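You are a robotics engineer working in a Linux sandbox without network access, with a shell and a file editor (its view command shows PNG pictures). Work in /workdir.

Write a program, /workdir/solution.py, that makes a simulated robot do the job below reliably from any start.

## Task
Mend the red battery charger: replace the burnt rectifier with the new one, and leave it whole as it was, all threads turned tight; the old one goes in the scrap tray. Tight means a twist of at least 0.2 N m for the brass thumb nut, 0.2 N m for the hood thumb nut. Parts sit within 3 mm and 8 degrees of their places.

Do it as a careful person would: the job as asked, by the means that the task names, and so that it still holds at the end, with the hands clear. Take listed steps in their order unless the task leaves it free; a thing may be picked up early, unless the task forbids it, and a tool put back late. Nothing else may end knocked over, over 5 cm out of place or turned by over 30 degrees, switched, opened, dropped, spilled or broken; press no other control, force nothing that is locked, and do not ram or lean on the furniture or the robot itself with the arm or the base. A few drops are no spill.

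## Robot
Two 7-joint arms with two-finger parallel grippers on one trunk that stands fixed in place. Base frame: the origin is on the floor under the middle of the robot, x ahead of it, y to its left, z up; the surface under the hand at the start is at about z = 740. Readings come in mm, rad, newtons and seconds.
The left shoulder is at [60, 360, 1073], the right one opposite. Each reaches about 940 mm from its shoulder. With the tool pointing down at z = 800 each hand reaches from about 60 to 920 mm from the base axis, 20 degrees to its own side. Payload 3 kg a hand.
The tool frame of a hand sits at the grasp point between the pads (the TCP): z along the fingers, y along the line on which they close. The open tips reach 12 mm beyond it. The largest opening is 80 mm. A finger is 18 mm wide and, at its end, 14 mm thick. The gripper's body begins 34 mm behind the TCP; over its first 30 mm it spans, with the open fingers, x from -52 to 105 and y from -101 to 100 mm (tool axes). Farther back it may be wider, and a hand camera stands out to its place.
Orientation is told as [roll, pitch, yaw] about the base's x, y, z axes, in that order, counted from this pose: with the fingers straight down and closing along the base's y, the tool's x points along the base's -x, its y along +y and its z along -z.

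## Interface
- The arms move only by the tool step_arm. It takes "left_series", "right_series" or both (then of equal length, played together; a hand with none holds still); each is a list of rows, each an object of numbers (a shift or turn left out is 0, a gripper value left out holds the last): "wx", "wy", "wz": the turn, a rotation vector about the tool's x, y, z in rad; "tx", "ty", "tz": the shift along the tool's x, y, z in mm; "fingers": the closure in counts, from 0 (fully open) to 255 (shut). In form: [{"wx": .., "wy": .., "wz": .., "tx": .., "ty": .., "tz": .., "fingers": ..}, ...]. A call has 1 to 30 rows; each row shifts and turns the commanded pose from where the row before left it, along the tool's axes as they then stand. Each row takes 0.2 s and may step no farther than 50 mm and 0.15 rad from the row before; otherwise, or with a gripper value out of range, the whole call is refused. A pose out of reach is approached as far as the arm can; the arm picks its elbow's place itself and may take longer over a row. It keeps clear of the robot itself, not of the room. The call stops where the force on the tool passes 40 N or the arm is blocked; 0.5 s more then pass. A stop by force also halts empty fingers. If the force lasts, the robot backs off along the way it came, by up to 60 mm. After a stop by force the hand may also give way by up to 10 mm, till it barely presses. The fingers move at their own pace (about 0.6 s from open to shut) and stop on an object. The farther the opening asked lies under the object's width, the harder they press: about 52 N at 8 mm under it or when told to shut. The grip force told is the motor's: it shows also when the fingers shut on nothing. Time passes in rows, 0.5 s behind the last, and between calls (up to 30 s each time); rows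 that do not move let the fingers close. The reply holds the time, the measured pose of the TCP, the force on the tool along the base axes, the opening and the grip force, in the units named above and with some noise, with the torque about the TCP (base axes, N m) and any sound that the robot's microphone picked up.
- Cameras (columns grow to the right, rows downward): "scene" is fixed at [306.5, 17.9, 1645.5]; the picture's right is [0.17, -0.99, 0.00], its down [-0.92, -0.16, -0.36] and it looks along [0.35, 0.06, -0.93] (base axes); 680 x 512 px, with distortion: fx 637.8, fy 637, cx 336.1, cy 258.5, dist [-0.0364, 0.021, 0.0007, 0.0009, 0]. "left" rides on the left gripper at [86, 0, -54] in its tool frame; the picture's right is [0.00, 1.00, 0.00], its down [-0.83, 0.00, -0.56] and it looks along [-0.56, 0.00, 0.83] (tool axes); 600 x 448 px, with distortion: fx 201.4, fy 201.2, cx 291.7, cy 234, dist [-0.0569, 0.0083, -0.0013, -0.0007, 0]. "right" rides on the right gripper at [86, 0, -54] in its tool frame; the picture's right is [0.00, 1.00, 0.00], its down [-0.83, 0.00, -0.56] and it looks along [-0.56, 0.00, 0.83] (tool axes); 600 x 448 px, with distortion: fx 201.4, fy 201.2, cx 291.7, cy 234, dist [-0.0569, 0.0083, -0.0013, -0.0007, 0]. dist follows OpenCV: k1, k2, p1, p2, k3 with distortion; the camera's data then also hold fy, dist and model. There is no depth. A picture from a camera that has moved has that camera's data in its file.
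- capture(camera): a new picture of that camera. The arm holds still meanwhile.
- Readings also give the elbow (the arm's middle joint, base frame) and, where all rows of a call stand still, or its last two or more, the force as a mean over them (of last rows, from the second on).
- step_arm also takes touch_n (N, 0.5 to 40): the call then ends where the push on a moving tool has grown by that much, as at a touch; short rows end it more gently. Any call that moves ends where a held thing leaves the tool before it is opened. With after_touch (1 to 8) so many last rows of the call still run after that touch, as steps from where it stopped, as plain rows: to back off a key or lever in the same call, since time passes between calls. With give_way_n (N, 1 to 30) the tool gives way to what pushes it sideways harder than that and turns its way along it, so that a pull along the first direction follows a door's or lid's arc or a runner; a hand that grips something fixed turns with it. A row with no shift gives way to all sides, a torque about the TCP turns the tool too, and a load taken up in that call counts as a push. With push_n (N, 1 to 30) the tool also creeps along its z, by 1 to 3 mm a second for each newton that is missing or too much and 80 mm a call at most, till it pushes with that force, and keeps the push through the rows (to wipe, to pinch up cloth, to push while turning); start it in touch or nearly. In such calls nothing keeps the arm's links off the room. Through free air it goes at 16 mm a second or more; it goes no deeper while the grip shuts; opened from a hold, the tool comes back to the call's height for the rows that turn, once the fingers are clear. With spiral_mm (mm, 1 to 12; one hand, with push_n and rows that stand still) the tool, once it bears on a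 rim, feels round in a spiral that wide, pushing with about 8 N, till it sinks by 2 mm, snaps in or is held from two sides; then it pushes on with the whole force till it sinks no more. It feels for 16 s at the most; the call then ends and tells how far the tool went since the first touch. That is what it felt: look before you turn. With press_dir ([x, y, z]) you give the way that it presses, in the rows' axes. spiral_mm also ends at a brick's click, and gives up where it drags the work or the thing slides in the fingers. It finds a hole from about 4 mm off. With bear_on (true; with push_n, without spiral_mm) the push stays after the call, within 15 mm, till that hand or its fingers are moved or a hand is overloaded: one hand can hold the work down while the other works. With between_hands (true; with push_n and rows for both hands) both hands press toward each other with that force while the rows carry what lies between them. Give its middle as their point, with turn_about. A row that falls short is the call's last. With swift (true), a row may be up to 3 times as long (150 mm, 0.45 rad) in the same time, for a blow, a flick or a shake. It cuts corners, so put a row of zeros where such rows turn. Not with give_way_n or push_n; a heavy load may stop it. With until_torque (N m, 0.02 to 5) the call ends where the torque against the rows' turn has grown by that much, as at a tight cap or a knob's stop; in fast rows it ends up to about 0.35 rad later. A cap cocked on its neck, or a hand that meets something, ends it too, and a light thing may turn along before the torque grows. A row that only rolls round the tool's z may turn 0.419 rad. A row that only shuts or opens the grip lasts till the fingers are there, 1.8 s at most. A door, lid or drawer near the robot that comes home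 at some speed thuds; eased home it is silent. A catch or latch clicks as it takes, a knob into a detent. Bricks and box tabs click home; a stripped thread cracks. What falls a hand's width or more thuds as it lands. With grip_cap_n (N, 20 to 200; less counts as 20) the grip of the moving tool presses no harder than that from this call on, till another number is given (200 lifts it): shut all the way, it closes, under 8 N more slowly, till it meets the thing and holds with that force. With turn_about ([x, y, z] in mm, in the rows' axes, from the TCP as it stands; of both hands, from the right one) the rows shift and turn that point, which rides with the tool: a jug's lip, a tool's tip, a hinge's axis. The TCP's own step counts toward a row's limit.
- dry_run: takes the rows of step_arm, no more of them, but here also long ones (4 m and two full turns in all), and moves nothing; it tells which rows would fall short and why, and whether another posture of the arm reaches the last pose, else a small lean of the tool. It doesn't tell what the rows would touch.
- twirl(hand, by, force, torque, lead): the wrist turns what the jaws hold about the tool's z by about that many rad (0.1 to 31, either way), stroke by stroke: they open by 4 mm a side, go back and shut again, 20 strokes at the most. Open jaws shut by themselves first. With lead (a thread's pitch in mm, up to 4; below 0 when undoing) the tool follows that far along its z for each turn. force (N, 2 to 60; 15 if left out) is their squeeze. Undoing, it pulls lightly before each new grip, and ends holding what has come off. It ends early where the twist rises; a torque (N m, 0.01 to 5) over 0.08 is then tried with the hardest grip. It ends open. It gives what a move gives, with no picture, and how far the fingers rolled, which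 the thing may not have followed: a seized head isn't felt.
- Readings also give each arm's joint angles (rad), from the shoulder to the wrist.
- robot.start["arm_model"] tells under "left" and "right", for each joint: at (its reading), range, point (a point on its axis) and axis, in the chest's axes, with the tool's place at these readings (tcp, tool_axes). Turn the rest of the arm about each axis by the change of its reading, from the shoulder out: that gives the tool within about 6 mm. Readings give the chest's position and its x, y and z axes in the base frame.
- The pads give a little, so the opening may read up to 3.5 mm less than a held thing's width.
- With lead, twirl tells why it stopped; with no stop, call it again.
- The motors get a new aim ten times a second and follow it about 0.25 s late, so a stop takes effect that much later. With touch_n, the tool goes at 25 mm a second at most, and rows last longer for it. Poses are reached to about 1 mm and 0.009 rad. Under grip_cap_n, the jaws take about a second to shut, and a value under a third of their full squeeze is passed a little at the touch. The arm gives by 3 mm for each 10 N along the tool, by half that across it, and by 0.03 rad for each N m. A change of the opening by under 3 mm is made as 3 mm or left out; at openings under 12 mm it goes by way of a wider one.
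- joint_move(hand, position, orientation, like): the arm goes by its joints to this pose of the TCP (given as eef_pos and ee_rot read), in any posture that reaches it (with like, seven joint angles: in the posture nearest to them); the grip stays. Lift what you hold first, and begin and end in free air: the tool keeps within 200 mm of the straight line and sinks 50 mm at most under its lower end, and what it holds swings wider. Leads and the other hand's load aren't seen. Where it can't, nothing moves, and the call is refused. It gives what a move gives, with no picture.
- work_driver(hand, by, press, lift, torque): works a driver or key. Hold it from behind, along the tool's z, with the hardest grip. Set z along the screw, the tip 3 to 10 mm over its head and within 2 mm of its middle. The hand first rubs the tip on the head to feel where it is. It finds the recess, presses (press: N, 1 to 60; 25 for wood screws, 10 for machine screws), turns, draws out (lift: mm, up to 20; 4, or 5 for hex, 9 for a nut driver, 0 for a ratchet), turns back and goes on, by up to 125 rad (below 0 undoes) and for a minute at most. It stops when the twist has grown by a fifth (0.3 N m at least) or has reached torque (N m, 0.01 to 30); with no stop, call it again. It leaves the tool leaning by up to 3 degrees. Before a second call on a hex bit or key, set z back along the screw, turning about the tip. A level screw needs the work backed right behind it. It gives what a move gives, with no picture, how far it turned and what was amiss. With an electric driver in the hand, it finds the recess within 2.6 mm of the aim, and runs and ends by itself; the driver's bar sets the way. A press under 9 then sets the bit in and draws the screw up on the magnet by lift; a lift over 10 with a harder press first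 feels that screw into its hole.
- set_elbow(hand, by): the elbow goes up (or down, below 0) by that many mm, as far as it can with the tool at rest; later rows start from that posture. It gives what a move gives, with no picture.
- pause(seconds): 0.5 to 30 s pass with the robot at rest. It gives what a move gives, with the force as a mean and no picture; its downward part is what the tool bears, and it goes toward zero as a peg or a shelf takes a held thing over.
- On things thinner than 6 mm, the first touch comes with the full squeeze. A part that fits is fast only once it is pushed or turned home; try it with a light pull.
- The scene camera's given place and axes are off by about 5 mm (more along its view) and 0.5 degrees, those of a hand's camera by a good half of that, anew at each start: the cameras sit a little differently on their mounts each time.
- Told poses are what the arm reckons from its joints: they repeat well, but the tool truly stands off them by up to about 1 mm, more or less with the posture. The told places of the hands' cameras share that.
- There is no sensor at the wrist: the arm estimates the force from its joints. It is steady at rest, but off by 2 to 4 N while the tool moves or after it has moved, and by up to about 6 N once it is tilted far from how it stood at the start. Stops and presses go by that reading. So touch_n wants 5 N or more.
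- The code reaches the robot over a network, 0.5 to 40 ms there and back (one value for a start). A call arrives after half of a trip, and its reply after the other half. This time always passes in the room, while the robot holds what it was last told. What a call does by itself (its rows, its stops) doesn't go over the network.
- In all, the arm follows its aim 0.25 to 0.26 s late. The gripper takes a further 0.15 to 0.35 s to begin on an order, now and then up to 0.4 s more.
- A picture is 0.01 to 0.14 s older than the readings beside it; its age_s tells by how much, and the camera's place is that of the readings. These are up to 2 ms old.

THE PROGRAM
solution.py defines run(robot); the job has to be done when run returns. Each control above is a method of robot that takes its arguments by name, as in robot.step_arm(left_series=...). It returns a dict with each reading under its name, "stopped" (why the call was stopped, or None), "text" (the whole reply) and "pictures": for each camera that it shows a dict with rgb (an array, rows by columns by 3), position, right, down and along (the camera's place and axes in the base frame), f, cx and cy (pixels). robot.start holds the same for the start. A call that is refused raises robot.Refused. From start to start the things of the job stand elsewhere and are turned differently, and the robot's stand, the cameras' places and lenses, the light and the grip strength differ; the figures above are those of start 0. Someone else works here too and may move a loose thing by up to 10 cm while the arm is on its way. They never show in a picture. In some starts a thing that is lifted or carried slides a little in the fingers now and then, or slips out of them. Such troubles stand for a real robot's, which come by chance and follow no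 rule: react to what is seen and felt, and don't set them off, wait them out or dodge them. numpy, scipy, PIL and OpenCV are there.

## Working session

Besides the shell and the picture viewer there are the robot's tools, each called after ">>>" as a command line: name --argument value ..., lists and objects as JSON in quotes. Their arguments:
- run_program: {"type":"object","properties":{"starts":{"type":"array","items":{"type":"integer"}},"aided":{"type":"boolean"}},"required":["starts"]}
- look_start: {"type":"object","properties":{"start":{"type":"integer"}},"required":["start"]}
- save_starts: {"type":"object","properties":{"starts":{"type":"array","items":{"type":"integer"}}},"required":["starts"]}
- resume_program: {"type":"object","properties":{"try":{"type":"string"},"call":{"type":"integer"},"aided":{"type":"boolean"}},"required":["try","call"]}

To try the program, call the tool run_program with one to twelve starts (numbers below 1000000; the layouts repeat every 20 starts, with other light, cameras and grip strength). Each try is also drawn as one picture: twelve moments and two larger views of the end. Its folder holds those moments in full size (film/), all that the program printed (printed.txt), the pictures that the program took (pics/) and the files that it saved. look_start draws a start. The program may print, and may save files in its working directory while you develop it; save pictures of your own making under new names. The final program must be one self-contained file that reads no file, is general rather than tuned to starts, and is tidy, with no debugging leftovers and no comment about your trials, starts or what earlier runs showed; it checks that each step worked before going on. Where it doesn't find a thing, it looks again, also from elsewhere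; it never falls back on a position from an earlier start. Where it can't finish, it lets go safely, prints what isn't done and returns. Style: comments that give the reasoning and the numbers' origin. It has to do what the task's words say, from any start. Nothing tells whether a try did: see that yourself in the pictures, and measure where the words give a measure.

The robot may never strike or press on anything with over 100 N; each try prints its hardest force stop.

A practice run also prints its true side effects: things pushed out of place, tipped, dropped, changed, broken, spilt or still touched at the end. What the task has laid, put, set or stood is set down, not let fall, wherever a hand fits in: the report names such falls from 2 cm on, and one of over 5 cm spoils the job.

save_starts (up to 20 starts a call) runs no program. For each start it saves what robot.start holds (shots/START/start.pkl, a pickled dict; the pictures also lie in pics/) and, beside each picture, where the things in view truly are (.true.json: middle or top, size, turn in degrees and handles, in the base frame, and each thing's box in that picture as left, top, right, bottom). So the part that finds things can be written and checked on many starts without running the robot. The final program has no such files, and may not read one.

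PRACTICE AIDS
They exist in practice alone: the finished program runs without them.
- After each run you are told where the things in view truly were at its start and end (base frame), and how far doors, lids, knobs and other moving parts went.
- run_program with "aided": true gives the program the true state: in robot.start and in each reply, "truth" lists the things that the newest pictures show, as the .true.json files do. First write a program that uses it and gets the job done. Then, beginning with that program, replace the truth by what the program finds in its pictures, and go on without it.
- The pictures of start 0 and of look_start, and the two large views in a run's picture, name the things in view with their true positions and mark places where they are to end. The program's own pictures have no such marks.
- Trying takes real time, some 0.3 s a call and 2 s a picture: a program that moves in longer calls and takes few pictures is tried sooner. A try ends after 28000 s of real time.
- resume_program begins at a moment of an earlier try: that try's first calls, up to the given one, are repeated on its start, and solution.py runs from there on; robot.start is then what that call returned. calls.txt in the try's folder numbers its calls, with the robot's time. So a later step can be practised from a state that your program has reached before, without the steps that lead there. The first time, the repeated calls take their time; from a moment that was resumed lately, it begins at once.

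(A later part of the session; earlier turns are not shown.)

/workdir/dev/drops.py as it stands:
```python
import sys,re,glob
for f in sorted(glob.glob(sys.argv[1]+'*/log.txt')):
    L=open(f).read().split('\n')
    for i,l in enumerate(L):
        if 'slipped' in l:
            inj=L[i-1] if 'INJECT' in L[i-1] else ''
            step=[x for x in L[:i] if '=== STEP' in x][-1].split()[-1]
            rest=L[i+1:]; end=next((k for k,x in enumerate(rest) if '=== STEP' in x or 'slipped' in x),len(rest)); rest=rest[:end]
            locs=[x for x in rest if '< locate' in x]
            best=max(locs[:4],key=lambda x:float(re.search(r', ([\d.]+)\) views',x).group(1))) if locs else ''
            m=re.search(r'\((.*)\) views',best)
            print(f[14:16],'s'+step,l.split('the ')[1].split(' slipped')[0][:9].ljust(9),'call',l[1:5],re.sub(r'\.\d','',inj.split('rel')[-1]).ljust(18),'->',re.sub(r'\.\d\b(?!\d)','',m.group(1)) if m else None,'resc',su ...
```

>>> run_program --starts '[132,133,134,135,136,137,138,139,142,145,148,141]' --aided true

```text
start 132: the program ran to its end; ended at 1313 s after 695 calls; force stops 0; side effects: none; picture: runs/030_start132/film.png
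truly, at the start (base frame, mm): new rectifier middle [673.0, -115.0, 762.0], turned -90.0 degrees; charger hood middle [623.0, 70.0, 816.0], turned -90.0 degrees; hood thumb nut middle [581.0, 140.0, 846.0], turned -90.0 degrees; hood thumb nut middle [665.0, 0.0, 846.0], turned -90.0 degrees; scrap top [571.0, -115.0, 753.0], turned -90.0 degrees; lead plate pack middle [588.0, -258.0, 803.0], turned -90.0 degrees; lead plate pack middle [588.0, -320.0, 803.0], turned -90.0 degrees; lead plate pack middle [588.0, -382.0, 803.0], turned -90.0 degrees; lead plate pack middle [708.0, -258.0, 803.0], turned -90.0 degrees; lead plate pack middle [708.0, -320.0, 803.0], turned -90.0 degrees; lead plate pack middle [708.0, -382.0, 803.0], turned -90.0 degrees; charger chassis middle [617.0, 70.0, 801.0], turned -90.0 degrees; plate stand middle [648.0, -320.0, 751.0], turned -90.0 degrees; scrap tray middle [571.0, -115.0, 759.0], turned -90.0 degrees; repair board middle [623.0, 50.0, 750.0], turned -90.0 degrees
truly, at the end (base frame, mm): charger hood middle [622.0, 69.0, 816.0], turned -90.0 degrees; hood thumb nut middle [580.0, 140.0, 846.0], turned 50.0 degrees; hood thumb nut middle [663.0, -1.0, 846.0], turned -40.0 degrees; burnt rectifier middle [571.0, -114.0, 763.0], turned -45.0 degrees; scrap top [571.0, -115.0, 753.0], turned -90.0 degrees; lead plate pack middle [588.0, -382.0, 803.0], turned -90.0 degrees; six-cell battery case middle [608.0, -585.0, 786.0], turned -90.0 degrees; lead plate pack middle [588.0, -320.0, 803.0], turned -90.0 degrees; folded blue t-shirt middle [691.0, 478.0, 769.0], turned -89.0 degrees; lead plate pack middle [588.0, -258.0, 803.0], turned -90.0 degrees; folded blue t-shirt middle [698.0, 481.0, 749.0], turned -91.0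 degrees; lead plate pack middle [708.0, -382.0, 803.0], turned -90.0 degrees; lead link middle [568.0, -761.0, 751.0], turned 0.0 degrees; plate stand middle [648.0, -320.0, 751.0], turned -90.0 degrees
the burnt rectifier slipped out of the fingers
the new rectifier slipped out of the fingers
the hood slipped out of the fingers
steps done 18 real 1818 s

start 133: the program ran to its end; ended at 1354 s after 763 calls; force stops 0; side effects: none; picture: runs/030_start133/film.png
truly, at the start (base frame, mm): new rectifier middle [673.0, -115.0, 762.0], turned -90.0 degrees; charger hood middle [623.0, 70.0, 816.0], turned -90.0 degrees; hood thumb nut middle [581.0, 140.0, 846.0], turned -90.0 degrees; hood thumb nut middle [665.0, 0.0, 846.0], turned -90.0 degrees; scrap top [571.0, -115.0, 753.0], turned -90.0 degrees; lead plate pack middle [588.0, -258.0, 803.0], turned -90.0 degrees; lead plate pack middle [708.0, -258.0, 803.0], turned -90.0 degrees; lead plate pack middle [588.0, -320.0, 803.0], turned -90.0 degrees; lead plate pack middle [708.0, -320.0, 803.0], turned -90.0 degrees; lead plate pack middle [588.0, -382.0, 803.0], turned -90.0 degrees; lead plate pack middle [708.0, -382.0, 803.0], turned -90.0 degrees; plate stand middle [648.0, -320.0, 751.0], turned -90.0 degrees; scrap tray middle [571.0, -115.0, 759.0], turned -90.0 degrees; charger chassis middle [617.0, 70.0, 801.0], turned -90.0 degrees; folded blue t-shirt middle [691.0, 478.0, 769.0], turned -89.0 degrees; folded blue t-shirt middle [698.0, 481.0, 749.0], turned -91.0 degrees
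truly, at the end (base frame, mm): charger hood middle [621.0, 70.0, 816.0], turned -90.0 degrees; hood thumb nut middle [579.0, 139.0, 846.0], turned 49.0 degrees; hood thumb nut middle [663.0, 0.0, 846.0], turned -51.0 degrees; burnt rectifier middle [569.0, -114.0, 763.0], turned -44.0 degrees; scrap top [570.0, -115.0, 753.0], turned -90.0 degrees; lead plate pack middle [588.0, -382.0, 803.0], turned -90.0 degrees; six-cell battery case middle [608.0, -585.0, 786.0], turned -90.0 degrees; lead plate pack middle [588.0, -320.0, 803.0], turned -90.0 degrees; folded blue t-shirt middle [691.0, 478.0, 769.0], turned -89.0 degrees; lead plate pack middle [588.0, -258.0, 803.0], turned -90.0 degrees; folded blue t-shirt middle [698.0, 481.0, 749.0], turned -91.0 degrees; lead plate pack middle [708.0, -382.0, 803.0], turned -90.0 degrees; lead link middle [568.0, -761.0, 751.0], turned 0.0 degrees; plate stand middle [648.0, -320.0, 751.0], turned -90.0 degrees
the hood slipped out of the fingers
the hood slipped out of the fingers
the hood slipped out of the fingers
the heat sink slipped out of the fingers
the burnt rectifier slipped out of the fingers
the heat sink slipped out of the fingers
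the hood slipped out of the fingers
steps done 18 real 1892 s

start 134: the program ran to its end; ended at 1300 s after 693 calls; force stops 0; side effects: none; picture: runs/030_start134/film.png
truly, at the start (base frame, mm): new rectifier middle [673.0, -115.0, 762.0], turned -90.0 degrees; charger hood middle [623.0, 70.0, 816.0], turned -90.0 degrees; hood thumb nut middle [581.0, 140.0, 846.0], turned -90.0 degrees; hood thumb nut middle [665.0, 0.0, 846.0], turned -90.0 degrees; scrap top [571.0, -115.0, 753.0], turned -90.0 degrees; lead plate pack middle [708.0, -258.0, 803.0], turned -90.0 degrees; lead plate pack middle [588.0, -258.0, 803.0], turned -90.0 degrees; lead plate pack middle [708.0, -320.0, 803.0], turned -90.0 degrees; lead plate pack middle [588.0, -320.0, 803.0], turned -90.0 degrees; scrap tray middle [571.0, -115.0, 759.0], turned -90.0 degrees; lead plate pack middle [708.0, -382.0, 803.0], turned -90.0 degrees; plate stand middle [648.0, -320.0, 751.0], turned -90.0 degrees; lead plate pack middle [588.0, -382.0, 803.0], turned -90.0 degrees; charger leaflet middle [885.0, 17.0, 873.0], turned -86.0 degrees; charger chassis middle [617.0, 70.0, 801.0], turned -90.0 degrees; repair board middle [623.0, 50.0, 750.0], turned -90.0 degrees
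truly, at the end (base frame, mm): charger hood middle [622.0, 71.0, 816.0], turned -90.0 degrees; hood thumb nut middle [579.0, 140.0, 846.0], turned 39.0 degrees; hood thumb nut middle [664.0, 1.0, 846.0], turned -95.0 degrees; burnt rectifier middle [572.0, -113.0, 763.0], turned -45.0 degrees; scrap top [571.0, -114.0, 753.0], turned -90.0 degrees; lead plate pack middle [588.0, -382.0, 803.0], turned -90.0 degrees; six-cell battery case middle [608.0, -585.0, 786.0], turned -90.0 degrees; lead plate pack middle [588.0, -320.0, 803.0], turned -90.0 degrees; folded blue t-shirt middle [691.0, 478.0, 769.0], turned -89.0 degrees; lead plate pack middle [588.0, -258.0, 803.0], turned -90.0 degrees; folded blue t-shirt middle [698.0, 481.0, 749.0], turned -91.0 degrees; lead plate pack middle [708.0, -382.0, 803.0], turned -90.0 degrees; lead link middle [568.0, -761.0, 751.0], turned 0.0 degrees; plate stand middle [648.0, -320.0, 751.0], turned -90.0 degrees
the hood slipped out of the fingers
the burnt rectifier slipped out of the fingers
the hood nut slipped out of the fingers
steps done 18 real 1792 s

start 135: the program ran to its end; ended at 856 s after 435 calls; force stops 1, the hardest at 40 N; side effects: none; picture: runs/030_start135/film.png
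truly, at the start (base frame, mm): new rectifier middle [673.0, -165.0, 762.0], turned -90.0 degrees; charger hood middle [623.0, 20.0, 816.0], turned -90.0 degrees; hood thumb nut middle [581.0, 90.0, 846.0], turned -90.0 degrees; hood thumb nut middle [665.0, -50.0, 846.0], turned -90.0 degrees; scrap top [571.0, -165.0, 753.0], turned -90.0 degrees; lead plate pack middle [588.0, -308.0, 803.0], turned -90.0 degrees; lead plate pack middle [588.0, -370.0, 803.0], turned -90.0 degrees; lead plate pack middle [708.0, -308.0, 803.0], turned -90.0 degrees; lead plate pack middle [708.0, -370.0, 803.0], turned -90.0 degrees; lead plate pack middle [588.0, -432.0, 803.0], turned -90.0 degrees; lead plate pack middle [708.0, -432.0, 803.0], turned -90.0 degrees; plate stand middle [648.0, -370.0, 751.0], turned -90.0 degrees; charger chassis middle [617.0, 20.0, 801.0], turned -90.0 degrees; scrap tray middle [571.0, -165.0, 759.0], turned -90.0 degrees; folded blue t-shirt middle [691.0, 428.0, 769.0], turned -89.0 degrees; repair board middle [623.0, 0.0, 750.0], turned -90.0 degrees
truly, at the end (base frame, mm): new rectifier middle [673.0, -164.0, 762.0], turned -90.0 degrees; heat sink middle [462.0, -198.0, 749.0], turned -92.0 degrees; charger hood middle [353.0, 21.0, 797.0], turned -93.0 degrees; brass thumb nut middle [463.0, -130.0, 747.0], turned 106.0 degrees; hood thumb nut middle [464.0, 91.0, 747.0], turned -104.0 degrees; hood thumb nut middle [462.0, -59.0, 747.0], turned 167.0 degrees; burnt rectifier middle [484.0, -386.0, 757.0], turned -180.0 degrees; scrap top [506.0, -355.0, 749.0], turned 90.0 degrees; lead plate pack middle [588.0, -432.0, 803.0], turned -90.0 degrees; lead plate pack middle [588.0, -370.0, 803.0], turned -90.0 degrees; scrap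 tray middle [505.0, -355.0, 754.0], turned 90.0 degrees; six-cell battery case middle [608.0, -635.0, 786.0], turned -90.0 degrees; lead plate pack middle [589.0, -308.0, 803.0], turned -91.0 degrees; folded blue t-shirt middle [691.0, 428.0, 769.0], turned -89.0 degrees; lead plate pack middle [708.0, -432.0, 803.0], turned -90.0 degrees; plate stand middle [648.0, -370.0, 751.0], turned -90.0 degrees
the hood slipped out of the fingers
the burnt rectifier slipped out of the fingers
stopped: the scrap tray was not found
not done: scrap the burnt rectifier; plug in the new rectifier; put back the heat sink; screw the brass nut tight; put back the hood; screw a hood nut tight; screw a hood nut tight; see that the burnt rectifier is still in the tray
steps done 10 real 1103 s

start 136: the program ran to its end; ended at 781 s after 460 calls; force stops 0; side effects: none; picture: runs/030_start136/film.png
truly, at the start (base frame, mm): new rectifier middle [673.0, -165.0, 762.0], turned -90.0 degrees; charger hood middle [623.0, 20.0, 816.0], turned -90.0 degrees; hood thumb nut middle [581.0, 90.0, 846.0], turned -90.0 degrees; hood thumb nut middle [665.0, -50.0, 846.0], turned -90.0 degrees; scrap top [571.0, -165.0, 753.0], turned -90.0 degrees; lead plate pack middle [588.0, -308.0, 803.0], turned -90.0 degrees; charger chassis middle [617.0, 20.0, 801.0], turned -90.0 degrees; lead plate pack middle [588.0, -370.0, 803.0], turned -90.0 degrees; folded blue t-shirt middle [692.0, 428.0, 769.0], turned -89.0 degrees; scrap tray middle [571.0, -165.0, 759.0], turned -90.0 degrees; lead plate pack middle [588.0, -432.0, 803.0], turned -90.0 degrees; folded blue t-shirt middle [699.0, 431.0, 749.0], turned -91.0 degrees; repair board middle [623.0, 0.0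, 750.0], turned -90.0 degrees; lead plate pack middle [708.0, -308.0, 803.0], turned -90.0 degrees; lead plate pack middle [708.0, -370.0, 803.0], turned -90.0 degrees; plate stand middle [648.0, -370.0, 751.0], turned -90.0 degrees
truly, at the end (base frame, mm): new rectifier middle [623.0, -15.0, 790.0], turned -90.0 degrees; heat sink middle [622.0, -14.0, 810.0], turned -83.0 degrees; charger hood middle [333.0, 81.0, 797.0], turned -91.0 degrees; brass thumb nut middle [577.0, -37.0, 766.0], turned 106.0 degrees; hood thumb nut middle [463.0, 91.0, 747.0], turned 92.0 degrees; hood thumb nut middle [452.0, -58.0, 747.0], turned 172.0 degrees; burnt rectifier middle [571.0, -163.0, 763.0], turned -137.0 degrees; scrap top [571.0, -164.0, 753.0], turned -90.0 degrees; lead plate pack middle [588.0, -432.0, 803.0], turned -90.0 degrees; lead plate pack middle [588.0, -370.0, 803.0], turned -90.0 degrees; six-cell battery case middle [608.0, -635.0, 786.0], turned -90.0 degrees; lead plate pack middle [588.0, -308.0, 803.0], turned -90.0 degrees; folded blue t-shirt middle [692.0, 428.0, 769.0], turned -89.0 degrees; lead plate pack middle [708.0, -432.0, 803.0], turned -90.0 degrees; plate stand middle [648.0, -370.0, 751.0], turned -90.0 degrees; folded blue t-shirt middle [699.0, 431.0, 749.0], turned -91.0 degrees
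the hood nut slipped out of the fingers
the burnt rectifier slipped out of the fingers
the heat sink slipped out of the fingers
the brass nut slipped out of the fingers
stopped: the brass nut lies where the fingers cannot get at it
not done: screw the brass nut tight; put back the hood; screw a hood nut tight; screw a hood nut tight; see that the burnt rectifier is still in the tray
steps done 13 real 928 s

start 137: the program ran to its end; ended at 734 s after 387 calls; force stops 0; side effects: none; picture: runs/030_start137/film.png
truly, at the start (base frame, mm): new rectifier middle [673.0, -115.0, 762.0], turned -90.0 degrees; charger hood middle [623.0, 70.0, 816.0], turned -90.0 degrees; hood thumb nut middle [581.0, 140.0, 846.0], turned -90.0 degrees; hood thumb nut middle [665.0, 0.0, 846.0], turned -90.0 degrees; scrap top [571.0, -115.0, 753.0], turned -90.0 degrees; charger chassis middle [617.0, 70.0, 801.0], turned -90.0 degrees; lead plate pack middle [588.0, -258.0, 803.0], turned -90.0 degrees; repair board middle [623.0, 50.0, 750.0], turned -90.0 degrees; lead plate pack middle [588.0, -320.0, 803.0], turned -90.0 degrees; lead plate pack middle [708.0, -258.0, 803.0], turned -90.0 degrees; folded blue t-shirt middle [691.0, 478.0, 769.0], turned -89.0 degrees; lead plate pack middle [708.0, -320.0, 803.0], turned -90.0 degrees; lead plate pack middle [588.0, -382.0, 803.0], turned -90.0 degrees; scrap tray middle [571.0, -115.0, 759.0], turned -90.0 degrees; folded blue t-shirt middle [698.0, 481.0, 749.0], turned -91.0 degrees; plate stand middle [648.0, -320.0, 751.0], turned -90.0 degrees
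truly, at the end (base frame, mm): new rectifier middle [669.0, -29.0, 759.0], turned 89.0 degrees; heat sink middle [402.0, 52.0, 749.0], turned -89.0 degrees; charger hood middle [354.0, -109.0, 797.0], turned -90.0 degrees; brass thumb nut middle [472.0, 61.0, 747.0], turned 88.0 degrees; hood thumb nut middle [463.0, 141.0, 747.0], turned 78.0 degrees; hood thumb nut middle [464.0, -9.0, 747.0], turned -12.0 degrees; burnt rectifier middle [570.0, -111.0, 763.0], turned -47.0 degrees; scrap top [572.0, -113.0, 753.0], turned -90.0 degrees; lead plate pack middle [588.0, -382.0, 803.0], turned -90.0 degrees; six-cell battery case middle [608.0, -585.0, 786.0], turned -90.0 degrees; lead plate pack middle [588.0, -320.0, 803.0], turned -90.0 degrees; folded blue t-shirt middle [691.0, 478.0, 769.0], turned -89.0 degrees; lead plate pack middle [588.0, -258.0, 803.0], turned -90.0 degrees; folded blue t-shirt middle [698.0, 481.0, 749.0], turned -91.0 degrees; lead plate pack middle [708.0, -382.0, 803.0], turned -90.0 degrees; lead link middle [568.0, -761.0, 751.0], turned 0.0 degrees
the burnt rectifier slipped out of the fingers
the new rectifier slipped out of the fingers
stopped: the new rectifier lies where the fingers cannot get at it
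not done: plug in the new rectifier; put back the heat sink; screw the brass nut tight; put back the hood; screw a hood nut tight; screw a hood nut tight; see that the burnt rectifier is still in the tray
steps done 11 real 893 s

start 138: the program ran to its end; ended at 1538 s after 839 calls; force stops 0; side effects: none; picture: runs/030_start138/film.png
truly, at the start (base frame, mm): new rectifier middle [723.0, -65.0, 762.0], turned -90.0 degrees; charger hood middle [673.0, 120.0, 816.0], turned -90.0 degrees; hood thumb nut middle [631.0, 190.0, 846.0], turned -90.0 degrees; hood thumb nut middle [715.0, 50.0, 846.0], turned -90.0 degrees; scrap top [621.0, -65.0, 753.0], turned -90.0 degrees; lead plate pack middle [638.0, -208.0, 803.0], turned -90.0 degrees; lead plate pack middle [638.0, -270.0, 803.0], turned -90.0 degrees; charger chassis middle [667.0, 120.0, 801.0], turned -90.0 degrees; lead plate pack middle [638.0, -332.0, 803.0], turned -90.0 degrees; scrap tray middle [621.0, -65.0, 759.0], turned -90.0 degrees; lead plate pack middle [758.0, -208.0, 803.0], turned -90.0 degrees; plate stand middle [698.0, -270.0, 751.0], turned -90.0 degrees; repair board middle [673.0, 100.0, 750.0], turned -90.0 degrees; lead plate pack middle [758.0, -270.0, 803.0], turned -90.0 degrees; lead plate pack middle [758.0, -332.0, 803.0], turned -90.0 degrees; folded blue t-shirt middle [741.0, 528.0, 769.0], turned -89.0 degrees
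truly, at the end (base frame, mm): charger hood middle [673.0, 117.0, 816.0], turned -91.0 degrees; hood thumb nut middle [631.0, 187.0, 846.0], turned -128.0 degrees; hood thumb nut middle [714.0, 46.0, 846.0], turned -39.0 degrees; burnt rectifier middle [621.0, -67.0, 763.0], turned -44.0 degrees; scrap top [621.0, -68.0, 753.0], turned -90.0 degrees; six-cell battery case middle [658.0, -535.0, 786.0], turned -90.0 degrees; lead plate pack middle [638.0, -332.0, 803.0], turned -90.0 degrees; lead link middle [618.0, -711.0, 751.0], turned 0.0 degrees; lead plate pack middle [638.0, -270.0, 803.0], turned -90.0 degrees; folded blue t-shirt middle [741.0, 528.0, 769.0], turned -89.0 degrees
the heat sink slipped out of the fingers
the burnt rectifier slipped out of the fingers
the heat sink slipped out of the fingers
steps done 18 real 2217 s

start 139: the program ran to its end; ended at 1648 s after 956 calls; force stops 0; side effects: none; picture: runs/030_start139/film.png
truly, at the start (base frame, mm): new rectifier middle [673.0, -115.0, 762.0], turned -90.0 degrees; charger hood middle [623.0, 70.0, 816.0], turned -90.0 degrees; hood thumb nut middle [581.0, 140.0, 846.0], turned -90.0 degrees; hood thumb nut middle [665.0, 0.0, 846.0], turned -90.0 degrees; scrap top [571.0, -115.0, 753.0], turned -90.0 degrees; lead plate pack middle [588.0, -258.0, 803.0], turned -90.0 degrees; folded blue t-shirt middle [691.0, 478.0, 769.0], turned -89.0 degrees; lead plate pack middle [708.0, -258.0, 803.0], turned -90.0 degrees; lead plate pack middle [588.0, -320.0, 803.0], turned -90.0 degrees; folded blue t-shirt middle [698.0, 481.0, 749.0], turned -91.0 degrees; lead plate pack middle [708.0, -320.0, 803.0], turned -90.0 degrees; charger chassis middle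 [617.0, 70.0, 801.0], turned -90.0 degrees; scrap tray middle [571.0, -115.0, 759.0], turned -90.0 degrees; lead plate pack middle [588.0, -382.0, 803.0], turned -90.0 degrees; lead plate pack middle [708.0, -382.0, 803.0], turned -90.0 degrees; plate stand middle [648.0, -320.0, 751.0], turned -90.0 degrees
truly, at the end (base frame, mm): charger hood middle [623.0, 71.0, 816.0], turned -90.0 degrees; hood thumb nut middle [580.0, 141.0, 846.0], turned 47.0 degrees; hood thumb nut middle [664.0, 1.0, 846.0], turned -50.0 degrees; burnt rectifier middle [568.0, -114.0, 763.0], turned -130.0 degrees; scrap top [570.0, -115.0, 753.0], turned -90.0 degrees; lead plate pack middle [588.0, -382.0, 803.0], turned -90.0 degrees; six-cell battery case middle [608.0, -585.0, 786.0], turned -90.0 degrees; lead plate pack middle [588.0, -320.0, 803.0], turned -90.0 degrees; folded blue t-shirt middle [691.0, 478.0, 769.0], turned -89.0 degrees; lead plate pack middle [588.0, -258.0, 803.0], turned -90.0 degrees; folded blue t-shirt middle [698.0, 481.0, 749.0], turned -91.0 degrees; lead plate pack middle [708.0, -382.0, 803.0], turned -90.0 degrees; lead link middle [568.0, -761.0, 751.0], turned 0.0 degrees; plate stand middle [648.0, -320.0, 751.0], turned -90.0 degrees
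the hood nut slipped out of the fingers
the hood nut slipped out of the fingers
the hood slipped out of the fingers
the burnt rectifier slipped out of the fingers
the burnt rectifier slipped out of the fingers
the burnt rectifier slipped out of the fingers
the burnt rectifier slipped out of the fingers
the new rectifier slipped out of the fingers
steps done 18 real 2168 s

start 142: the program ran to its end; ended at 1322 s after 713 calls; force stops 0; side effects: none; picture: runs/030_start142/film.png
truly, at the start (base frame, mm): new rectifier middle [723.0, -65.0, 762.0], turned -90.0 degrees; charger hood middle [673.0, 120.0, 816.0], turned -90.0 degrees; hood thumb nut middle [631.0, 190.0, 846.0], turned -90.0 degrees; hood thumb nut middle [715.0, 50.0, 846.0], turned -90.0 degrees; scrap top [621.0, -65.0, 753.0], turned -90.0 degrees; lead plate pack middle [638.0, -208.0, 803.0], turned -90.0 degrees; scrap tray middle [621.0, -65.0, 759.0], turned -90.0 degrees; lead plate pack middle [638.0, -270.0, 803.0], turned -90.0 degrees; folded blue t-shirt middle [742.0, 528.0, 769.0], turned -89.0 degrees; charger chassis middle [667.0, 120.0, 801.0], turned -90.0 degrees; folded blue t-shirt middle [749.0, 531.0, 749.0], turned -91.0 degrees; lead plate pack middle [638.0, -332.0, 803.0], turned -90.0 degrees; lead plate pack middle [758.0, -208.0, 803.0], turned -90.0 degrees; plate stand middle [698.0, -270.0, 751.0], turned -90.0 degrees; lead plate pack middle [758.0, -270.0, 803.0], turned -90.0 degrees; repair board middle [673.0, 100.0, 750.0], turned -90.0 degrees
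truly, at the end (base frame, mm): charger hood middle [672.0, 120.0, 816.0], turned -90.0 degrees; hood thumb nut middle [629.0, 191.0, 846.0], turned 46.0 degrees; hood thumb nut middle [712.0, 50.0, 846.0], turned 121.0 degrees; burnt rectifier middle [620.0, -66.0, 763.0], turned 46.0 degrees; scrap top [620.0, -65.0, 753.0], turned -90.0 degrees; six-cell battery case middle [658.0, -535.0, 786.0], turned -90.0 degrees; lead plate pack middle [638.0, -332.0, 803.0], turned -90.0 degrees; lead link middle [618.0, -711.0, 751.0], turned 0.0 degrees; lead plate pack middle [638.0, -270.0, 803.0], turned -90.0 degrees; folded blue t-shirt middle [742.0, 528.0, 769.0], turned -89.0 degrees
the hood slipped out of the fingers
the hood slipped out of the fingers
the burnt rectifier slipped out of the fingers
the hood slipped out of the fingers
steps done 18 real 1835 s

start 145: the program ran to its end; ended at 1293 s after 680 calls; force stops 0; side effects: none; picture: runs/030_start145/film.png
truly, at the start (base frame, mm): new rectifier middle [773.0, -15.0, 762.0], turned -90.0 degrees; charger hood middle [723.0, 170.0, 816.0], turned -90.0 degrees; hood thumb nut middle [681.0, 240.0, 846.0], turned -90.0 degrees; hood thumb nut middle [765.0, 100.0, 846.0], turned -90.0 degrees; scrap top [671.0, -15.0, 753.0], turned -90.0 degrees; lead plate pack middle [688.0, -158.0, 803.0], turned -90.0 degrees; lead plate pack middle [688.0, -220.0, 803.0], turned -90.0 degrees; lead plate pack middle [688.0, -282.0, 803.0], turned -90.0 degrees; lead plate pack middle [808.0, -158.0, 803.0], turned -90.0 degrees; lead plate pack middle [808.0, -220.0, 803.0], turned -90.0 degrees; lead plate pack middle [808.0, -282.0, 803.0], turned -90.0 degrees; plate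 stand middle [748.0, -220.0, 751.0], turned -90.0 degrees; scrap tray middle [671.0, -15.0, 759.0], turned -90.0 degrees; six-cell battery case middle [708.0, -485.0, 786.0], turned -90.0 degrees; charger chassis middle [717.0, 170.0, 801.0], turned -90.0 degrees
truly, at the end (base frame, mm): charger hood middle [721.0, 169.0, 816.0], turned -91.0 degrees; hood thumb nut middle [681.0, 240.0, 846.0], turned 46.0 degrees; hood thumb nut middle [761.0, 98.0, 846.0], turned 125.0 degrees; burnt rectifier middle [670.0, -14.0, 763.0], turned -31.0 degrees; scrap top [672.0, -14.0, 753.0], turned -90.0 degrees; six-cell battery case middle [708.0, -485.0, 786.0], turned -90.0 degrees; lead link middle [668.0, -661.0, 751.0], turned 0.0 degrees
the burnt rectifier slipped out of the fingers
steps done 18 real 1904 s

start 148: the program ran to its end; ended at 1441 s after 824 calls; force stops 0; side effects: none; picture: runs/030_start148/film.png
truly, at the start (base frame, mm): new rectifier middle [773.0, -65.0, 762.0], turned -90.0 degrees; charger hood middle [723.0, 120.0, 816.0], turned -90.0 degrees; hood thumb nut middle [681.0, 190.0, 846.0], turned -90.0 degrees; hood thumb nut middle [765.0, 50.0, 846.0], turned -90.0 degrees; scrap top [671.0, -65.0, 753.0], turned -90.0 degrees; lead plate pack middle [688.0, -208.0, 803.0], turned -90.0 degrees; lead plate pack middle [688.0, -270.0, 803.0], turned -90.0 degrees; lead plate pack middle [688.0, -332.0, 803.0], turned -90.0 degrees; scrap tray middle [671.0, -65.0, 759.0], turned -90.0 degrees; plate stand middle [748.0, -270.0, 751.0], turned -90.0 degrees; lead plate pack middle [808.0, -208.0, 803.0], turned -90.0 degrees; lead plate pack middle [808.0, -270.0, 803.0], turned -90.0 degrees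; charger chassis middle [717.0, 120.0, 801.0], turned -90.0 degrees; lead plate pack middle [808.0, -332.0, 803.0], turned -90.0 degrees; repair board middle [723.0, 100.0, 750.0], turned -90.0 degrees
truly, at the end (base frame, mm): charger hood middle [723.0, 120.0, 816.0], turned -89.0 degrees; hood thumb nut middle [680.0, 190.0, 846.0], turned 44.0 degrees; hood thumb nut middle [765.0, 51.0, 846.0], turned 134.0 degrees; burnt rectifier middle [671.0, -63.0, 763.0], turned -45.0 degrees; scrap top [671.0, -65.0, 753.0], turned -90.0 degrees; six-cell battery case middle [708.0, -535.0, 786.0], turned -90.0 degrees; lead plate pack middle [688.0, -332.0, 803.0], turned -90.0 degrees
the brass nut slipped out of the fingers
the brass nut slipped out of the fingers
the heat sink slipped out of the fingers
the burnt rectifier slipped out of the fingers
the heat sink slipped out of the fingers
the hood slipped out of the fingers
steps done 18 real 1928 s

start 141: the program ran to its end; ended at 1571 s after 882 calls; force stops 0; side effects: none; picture: runs/030_start141/film.png
truly, at the start (base frame, mm): new rectifier middle [673.0, -65.0, 762.0], turned -90.0 degrees; charger hood middle [623.0, 120.0, 816.0], turned -90.0 degrees; hood thumb nut middle [581.0, 190.0, 846.0], turned -90.0 degrees; hood thumb nut middle [665.0, 50.0, 846.0], turned -90.0 degrees; scrap top [571.0, -65.0, 753.0], turned -90.0 degrees; lead plate pack middle [588.0, -208.0, 803.0], turned -90.0 degrees; charger chassis middle [617.0, 120.0, 801.0], turned -90.0 degrees; scrap tray middle [571.0, -65.0, 759.0], turned -90.0 degrees; lead plate pack middle [588.0, -270.0, 803.0], turned -90.0 degrees; lead plate pack middle [708.0, -208.0, 803.0], turned -90.0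 degrees; lead plate pack middle [588.0, -332.0, 803.0], turned -90.0 degrees; repair board middle [623.0, 100.0, 750.0], turned -90.0 degrees; lead plate pack middle [708.0, -270.0, 803.0], turned -90.0 degrees; plate stand middle [648.0, -270.0, 751.0], turned -90.0 degrees; folded blue t-shirt middle [692.0, 528.0, 769.0], turned -89.0 degrees; lead plate pack middle [708.0, -332.0, 803.0], turned -90.0 degrees
truly, at the end (base frame, mm): charger hood middle [622.0, 121.0, 816.0], turned -90.0 degrees; hood thumb nut middle [580.0, 191.0, 846.0], turned -131.0 degrees; hood thumb nut middle [664.0, 51.0, 846.0], turned 139.0 degrees; burnt rectifier middle [587.0, -58.0, 763.0], turned -49.0 degrees; scrap top [586.0, -59.0, 753.0], turned -111.0 degrees; six-cell battery case middle [608.0, -535.0, 786.0], turned -90.0 degrees; lead plate pack middle [588.0, -332.0, 803.0], turned -90.0 degrees; folded blue t-shirt middle [692.0, 528.0, 769.0], turned -89.0 degrees; lead link middle [568.0, -711.0, 751.0], turned 0.0 degrees; lead plate pack middle [588.0, -270.0, 803.0], turned -90.0 degrees; folded blue t-shirt middle [699.0, 531.0, 749.0], turned -91.0 degrees; lead link middle [568.0, -754.0, 751.0], turned 0.0 degrees; lead plate pack middle [708.0, -332.0, 803.0], turned -90.0 degrees
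the hood slipped out of the fingers
the brass nut slipped out of the fingers
the burnt rectifier slipped out of the fingers
the hood slipped out of the fingers
steps done 18 real 2177 s
```

```bash
cd /workdir && python dev/drops.py runs/030; cat dev/ev.sh; cat dev/rg.sh; cat dev/lib.py
```

```text
13 s10 burnt rec call  263  [ -60 -175.   112] -> [ 416 -283  755] y59 t0, 0.72 resc 1 srch 2 
13 s11 new recti call  347  [  51 -184   88]  -> [ 672 -114  767] y0 t0, 0.57 resc 0 srch 1 
13 s14 hood      call  508  [ -0   1 226]     -> [621  70 840] y-0 t0, 0.64 resc 0 srch 1 
13 s5 hood      call  147  [ -0   0 179]     -> [621  70 839] y-0 t0, 0.62 resc 0 srch 1 
13 s6 hood      call  191  [-269   17  235]  -> [371  76 821. ] y-6 t0, 0.78 resc 0 srch 1 
13 s6 hood      call  219                    -> [ 326 -160  821] y8 t0, 0.73 resc 0 srch 1 
13 s9 heat sink call  309  [ -0 -36 110]     -> [622  33 811] y1 t0, 0.34 resc 0 srch 1 
13 s10 burnt rec call  355  [ -52 -182  111]  -> [ 571 -115  768] y46 t0, 0.67 resc 0 srch 1 
13 s12 heat sink call  430  [-106 -118  148]  -> [480 -76 750] y3 t0, 0.63 resc 0 srch 1 
13 s14 hood      call  558  [-288 -230.   147. ] -> [ 336.  -161  821] y12 t0, 0.72 resc 0 srch 1 
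13 s5 hood      call  146                    -> [621  69 839] y0 t0, 0.71 resc 0 srch 1 
13 s10 burnt rec call  288  [ -40 -181  112]  -> [ 429 -292  755. ] y60 t0, 0.79 resc 1 srch 2 
13 s16 hood nut  call  595  [-90 -76 150]     -> [494  -7 746] y0 t0, 0.61 resc 0 srch 1 
13 s5 hood      call  155  [-270   -2  163. ] -> [353  21 820] y-2 t0, 0.83 resc 0 srch 1 
13 s10 burnt rec call  270  [ -49 -193  112]  -> [ 583.  -135  758] y-175 t180, 0.56 resc 3 srch 4 STOP
13 s4 hood nut  call  125  [-159.   -82  150] -> [454 -62 746] y-0 t0, 0.62 resc 0 srch 1 
13 s10 burnt rec call  265  [ -56 -195  111]  -> [ 564 -171  767] y42 t0, 0.58 resc 1 srch 2 
13 s12 heat sink call  360  [-158 -214  149]  -> [ 474 -190  749] y-1 t0, 0.75 resc 0 srch 1 
13 s13 brass nut call  415  [ -0 -36 114]     -> [576 -34 767. ] y60 t46, 0.40 resc 2 srch 1 STOP
13 s10 burnt rec call  280  [ -43 -188  111]  -> [ 580 -114  767] y45 t0, 0.74 resc 1 srch 2 
13 s11 new recti call  371  [  28 -123  148]  -> [668 -29 754] y-91 t180, 0.54 resc 1 srch 1 STOP
13 s9 heat sink call  250  [-219   19  149]  -> [421 116 749] y-0 t0, 0.78 resc 1 srch 2 
13 s10 burnt rec call  324  [ -57 -189  110]  -> [621 -71 767] y45 t0, 0.83 resc 0 srch 1 
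13 s12 heat sink call  400  [-182  -13  152. ] -> [477 117 749] y6 t0, 0.75 resc 0 srch 1 
13 s4 hood nut  call  131  [ 42 -69 149]     -> [665   0 850] y-0 t0, 0.66 resc 0 srch 1 
13 s4 hood nut  call  161                    -> [ 531 -116  762] y-84 t90, 0.19 resc 2 srch 3 
13 s6 hood      call  325  [-268   91  153]  -> [352 156 820] y-3 t0, 0.78 resc 0 srch 1 
13 s10 burnt rec call  437                    -> [465.  245 754] y-10 t0, 0.70 resc 1 srch 2 
13 s10 burnt rec call  494                    -> [465 247 754] y-12 t0, 0.70 resc 0 srch 1 
13 s10 burnt rec call  525  [ -57 -172  112]  -> [ 565 -105  767] y-40 t0, 0.65 resc 1 srch 2 
13 s10 burnt rec call  580                    -> [449 212 754] y-39 t0, 0.59 resc 0 srch 1 
13 s11 new recti call  626  [  49 -185   90]  -> [ 672 -115  765] y0 t0, 0.54 resc 0 srch 1 
14 s6 hood      call  179  [-270    4  136]  -> [353 121 820] y0 t0, 0.80 resc 0 srch 1 
14 s8 brass nut call  254  [-150   -7  135]  -> [474.  111.  746] y0 t0, 0.82 resc 0 srch 1 
14 s10 burnt rec call  317  [ -60 -195  111]  -> [ 462 -253  744] y-122 t180, 0.50 resc 5 srch 6 
14 s14 hood      call  692  [-192 -130  234]  -> [409 -25 820] y0 t0, 0.78 resc 0 srch 1 
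14 s5 hood      call  150  [-270.     1  162] -> [363 119 820] y-7 t0, 0.82 resc 0 srch 1 
14 s6 hood      call  198  [-291  -62  234]  -> [381  94 820] y-6 t0, 0.78 resc 0 srch 1 
14 s10 burnt rec call  315  [ -49 -172  110]  -> [624.  -52 768. ] y45 t0, 0.53 resc 1 srch 2 
14 s14 hood      call  515  [-288 -168  165. ] -> [393 -47.  820] y-2 t0, 0.81 resc 0 srch 1 
14 s10 burnt rec call  255  [ -44 -191  111]  -> [679 -21 768. ] y45 t0, 0.73 resc 1 srch 2 
14 s8 brass nut call  195  [-151 -188  148]  -> [600 -42 746. ] y-0 t0, 0.82 resc 0 srch 1 
14 s8 brass nut call  218  [-124.  -161   35. ] -> [600 -41 746] y0 t0, 0.77 resc 0 srch 1 
14 s9 heat sink call  261  [-103   84  149]  -> [452 -79 749] y-0 t0, 0.76 resc 3 srch 4 
14 s10 burnt rec call  382  [ -54 -174  112]  -> [669 -54 766] y45 t0, 0.72 resc 0 srch 1 
14 s12 heat sink call  477  [-270 -211   44. ] -> [453 -90 749. ] y-4 t0, 0.72 resc 0 srch 1 
14 s14 hood      call  631  [-260   -4  234]  -> [465.  104 819] y-12 t0, 0.78 resc 0 srch 1 
#!/bin/bash
# events only
bash dev/rg.sh $1 $2 $3 ${4:-140} | grep -v "^[0-9]* \. .*[wG] [0-9.]* *$\|locate (None\|touch_n.*changed by\|comes_along\|snug\|joint_move\|find_charger = True\|free_spot"
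#!/bin/bash
# log lines between two call numbers, shortened
awk -v a=$2 -v b=$3 '{n=substr($0,2,4)+0; if(n>=a && n<=b) print}' runs/$1/log.txt | grep -v "LOOK\|every row is in" | sed -E 's/^\[ *([0-9]+) +[0-9.]+\]/\1/; s/ q [-0-9. ]+//; s/stopped in row ([0-9]+) \([a-z]+ hand\):/r\1/; s/; the commanded.*[a-z] (\[|$)/ \1/; s/ \[-?[0-9.]+, -?[0-9.]+, (-?[0-9.]+)\] F/ y\1 F/; s/ Tz [-0-9.]+//; s/  +/ /g' | cut -c1-${4:-150}
import sys,pickle,glob,os
_src=''.join(open(f).read() for f in sorted(glob.glob('/workdir/src/[a-y]_*.py')))
exec(compile(_src,'/workdir/tmp/all.py','exec'))
open('/workdir/tmp/all.py','w').write(_src)
np.set_printoptions(precision=2,suppress=True,linewidth=170)
def lv(f,mount=np.zeros(6)):
    o=pickle.load(open(f,'rb')); k,p=list(o['pictures'].items())[0]
    v=View(p,None if k=='scene' else pose(o['p'],o['R']),o.get('w',80),mount); v.o=o; v.raw=p['rgb']; v.name=os.path.basename(f)[:-4]; return v
def tr(v,name): return [(np.array(t['centre']),t['yaw'],t['tilt']) for t in v.o.get('truth') or [] if name in t['name'] and 'centre' in t]
def draw(v,models=(),sc=2,box=None,g=0.8):
    h,w=v.raw.shape[:2]; x0,y0,x1,y1=box or (0,0,w,h)
    im=cv2.resize((255*(v.raw[y0:y1,x0:x1,::-1]/255.)**g).astype(np.uint8),None,fx=sc,fy=sc,interpolation=cv2.INTER_CUBIC)
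    for m in models:
        m=m[v.facing(m)&v.shows(m[:,:3])]
        for u in (v.project(m[:,:3])-[x0,y0]+.5)*sc-.5: cv2.circle(im,tuple(np.round(u*16).astype(int).tolist()),16,(255,255,0),-1,cv2.LINE_AA,4)
    cv2.putText(im,v.name,(4,16),0,.55,(0,255,255),1); return im
def around(v,p,r=60):
    u=v.project(np.array(p,float)).astype(int); h,w=v.raw.shape[:2]; x=int(np.clip(u[0]-r,0,w-2*r)); y=int(np.clip(u[1]-r,0,h-2*r)); return (x,y,x+2*r,y+2*r)
def mont(ims,cols,out='/workdir/tmp/a.png'):
    h=max(i.shape[0] for i in ims); w=max(i.shape[1] for i in ims)
    ims=[cv2.copyMakeBorder(i,0,h-i.shape[0],0,w-i.shape[1],0) for i in ims]
    while len(ims)%cols: ims.append(np.zeros_like(ims[0]))
    cv2.imwrite(out,np.vstack([np.hstack(ims[i:i+cols]) for i in range(0,len(ims),cols)]))
class _FakeRobot:
    Refused=KeyError
    start={'arm_model': {s: {'point': [[60, y, 0]]} for s, y in (('left', 360), ('right', -360))}}
    for s in ('left','right'): start.update({s+'_ee_rot':[0,0,0],s+'_eef_pos':[0,0,0],s+'_width':80,s+'_wrist_torque':[0,0,0],s+'_joint angles':[0]*7})
def job_at(f):
    st=pickle.load(open(f,'rb')); st=st.get('state',st); job=Job(_FakeRobot())
    for k,v in st.items():
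        if k[0]!='_': setattr(job,k,v)
    for a,d,l in zip(job.arms,st['_arms'],st['_loads']): vars(a).update(d); a.load=None if l is None else job.parts[l]
    for p,d in zip(job.parts,st['_parts']): vars(p).update(d)
    job.arm,job.worker=[None if i is None else job.arms[i] for i in st['_arm']]
    return job
def views_at(run,call,n=4,after=True):
    fs=sorted(glob.glob('/workdir/runs/%s/v*.pkl'%run))
    fs=[f for f in fs if int(f[-8:-4])>=call][:n] if after else [f for f in fs if int(f[-8:-4])<=call][-n:]
    vs=[lv(f) for f in fs]
    for v in vs: v.remount(v.o['mount'])
    return vs,job_at(fs[-1])
def fp(T): return 'None' if T is None else '%s y%.0f t%.0f'%(T[:3,3].round(1),np.degrees(yaw_of(T)),np.degrees(tilt_of(T)))
```

```bash
cd /workdir && grep -n "INJECT\|PRINT" runs/030_start135/log.txt | cut -c1-200; grep -c Blocked runs/030*/log.txt; grep -h "touch_n': 12" runs/030*/log.txt | grep STOP | cut -c1-260 | head -20
```

```text
50:[  38   59.1] PRINT done: find the charger
105:[  81  168.4] PRINT done: undo a hood nut
122:[  89  186.8] PRINT done: lay that nut aside
173:[ 128  281.6] PRINT done: undo a hood nut
194:[ 140  307.9] PRINT done: lay that nut aside
220:[ 155  332.7] INJECT hood at [352.8  20.8 903.2] rel [-270.8   -2.5  163. ]
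221:[ 155  332.7] PRINT the hood slipped out of the fingers
263:[ 183  371.1] PRINT done: lift off the hood
271:[ 186  374.9] PRINT done: look inside
325:[ 227  481.5] PRINT done: undo the brass nut
342:[ 235  499.8] PRINT done: lay the brass nut aside
373:[ 252  528.5] PRINT done: take off the heat sink
401:[ 270  552.1] INJECT burnt rectifier at [ 570.7 -171.3  852.7] rel [ -49.6 -193.9  112.5]
402:[ 270  552.1] PRINT the burnt rectifier slipped out of the fingers
601:[ 426  833.1] PRINT stopped: the scrap tray was not found
602:[ 426  833.1] PRINT not done: scrap the burnt rectifier; plug in the new rectifier; put back the heat sink; screw the brass nut tight; put back the hood; screw a hood nut tight; screw a hood nut t
614:[ 435  856.3] PRINT steps done 10 real 1103 s
runs/030_start132/log.txt:0
runs/030_start133/log.txt:0
runs/030_start134/log.txt:0
runs/030_start135/log.txt:0
runs/030_start136/log.txt:0
runs/030_start137/log.txt:0
runs/030_start138/log.txt:0
runs/030_start139/log.txt:0
runs/030_start141/log.txt:0
runs/030_start142/log.txt:0
runs/030_start145/log.txt:0
runs/030_start148/log.txt:0
[ 550 1001.4]    . l 21 {'touch_n': 12} [402.5, 137.3, 888.0] [0.0, -0.007, -1.555] F [-0.1, -1.4, -3.1] Tz 0.12 w 13.8 q 0.85 -0.06 -0.28 2.70 -0.02 0.49 -0.96 STOP stopped in row 20 (left hand): the force on the tool changed by as much as was asked; the comm
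[ 278  537.9]    . l 6 {'touch_n': 12} [628.9, 194.0, 803.8] [0.012, 0.704, -3.128] F [1.8, 1.4, 2.5] Tz 0.17 w 53.2 q 0.64 0.68 -0.23 2.33 0.36 -0.51 -3.00 STOP stopped in row 5 (left hand): the arm was blocked (forearm on something outside); the commanded po
[ 303  568.0]    . l 6 {'touch_n': 12} [627.5, 197.4, 790.6] [0.002, 0.702, -3.133] F [2.0, 1.2, 4.5] Tz 0.06 w 53.0 q 0.81 0.75 -0.46 2.34 0.09 -0.51 -2.66 STOP stopped in row 6 (left hand): the arm was blocked; the commanded pose is now the measured one ['th
```

```bash
cd /workdir && bash dev/ev.sh 030_start135 270 400 170 | head -120
```

```text
270 INJECT burnt rectifier at [ 570.7 -171.3 852.7] rel [ -49.6 -193.9 112.5]
270 PRINT the burnt rectifier slipped out of the fingers
271 > search burnt rectifier [ 570.6 -171.1 842.8]
284 < locate ([ 586.5 -167. 757.5] y-174.5 t180.0, 0.11) views 4 2 s
284 truth burnt rectifier [583.0, -136.0, 763.0] 95.0 180
284 < locate ([ 583. -135.4 758.1] y-175.5 t180.0, 0.56) views 4 26 s
284 truth burnt rectifier [583.0, -136.0, 763.0] 95.0 180
284 > rescue burnt rectifier 0
295 < close_on burnt rectifier = True 
295 > set_down burnt rectifier [ 462.7 -299.4 756.2] y-10.5 t165.0
303 > search burnt rectifier [ 467.5 -299.7 745.5]
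315 < locate ([ 470. -301.6 749.3] y-100.9 t178.7, 0.44) views 4 2 s
315 truth burnt rectifier [470.0, -302.0, 754.0] 80.0 180
315 < rescue burnt rectifier = True 
315 > rescue burnt rectifier 0
316 , dry_run {} None ['right hand would fall short: row 10, 11, 12, 13, 14, 15, 16 (row 10: joint 5, 6 at its end (1 is at the shoulder); short by 1.0 mm and 0.105 rad; 
317 , dry_run {} None ['right hand would fall short: row 10, 11, 12, 13, 14, 15, 16 (row 10: joint 5, 6 at its end (1 is at the shoulder); short by 2.0 mm and 0.105 rad; 
318 , dry_run {} None ['right hand would fall short: row 10, 11, 12, 13, 14, 15, 16 (row 10: joint 5, 6 at its end (1 is at the shoulder); short by 2.0 mm and 0.105 rad; 
319 , dry_run {} None ['right hand would fall short: row 10, 11, 12, 13, 14, 15, 16 (row 10: joint 5, 6 at its end (1 is at the shoulder); short by 2.0 mm and 0.105 rad; 
331 . r 2 {'grip_cap_n': 25} [470.5, -302.2, 758.4] y-0.18 F [0.7, -2.4, 1.3] w 39.6 G 0.0STOP r1 the force on the tool passed its limit at 40 N (the readings are from af
331 < close_on burnt rectifier = True 
331 > set_down burnt rectifier [ 472.7 -289.4 758.6] y169.1 t128.0
340 > search burnt rectifier [ 482.4 -290.7 755.7]
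352 < locate ([ 472.5 -303.2 749.2] y-96.8 t177.7, 0.42) views 4 4 s
352 truth burnt rectifier [472.0, -304.0, 754.0] 83.0 180
352 < rescue burnt rectifier = True 
352 > rescue burnt rectifier 0
365 < close_on burnt rectifier = True 
365 > set_down burnt rectifier [ 482.7 -299.4 756.8] y173.2 t128.0
376 > search burnt rectifier [ 491.8 -299.8 756.7]
392 < locate ([ 483.5 -296. 753.1] y70.1 t0.0, 0.47) views 4 2 s
392 truth burnt rectifier [484.0, -296.0, 758.0] 251.0 173
392 < rescue burnt rectifier = True 
392 > take burnt rectifier right [ 483.5 -296. 762.6] y-19.9 t180.0
396 < recognise burnt rectifier = ([ 484. -295.7 753.1] y69.1 t0.0, 0.44) 
400 < close_on burnt rectifier = True 
400 < take burnt rectifier = True 
400 > scrap burnt rectifier
```

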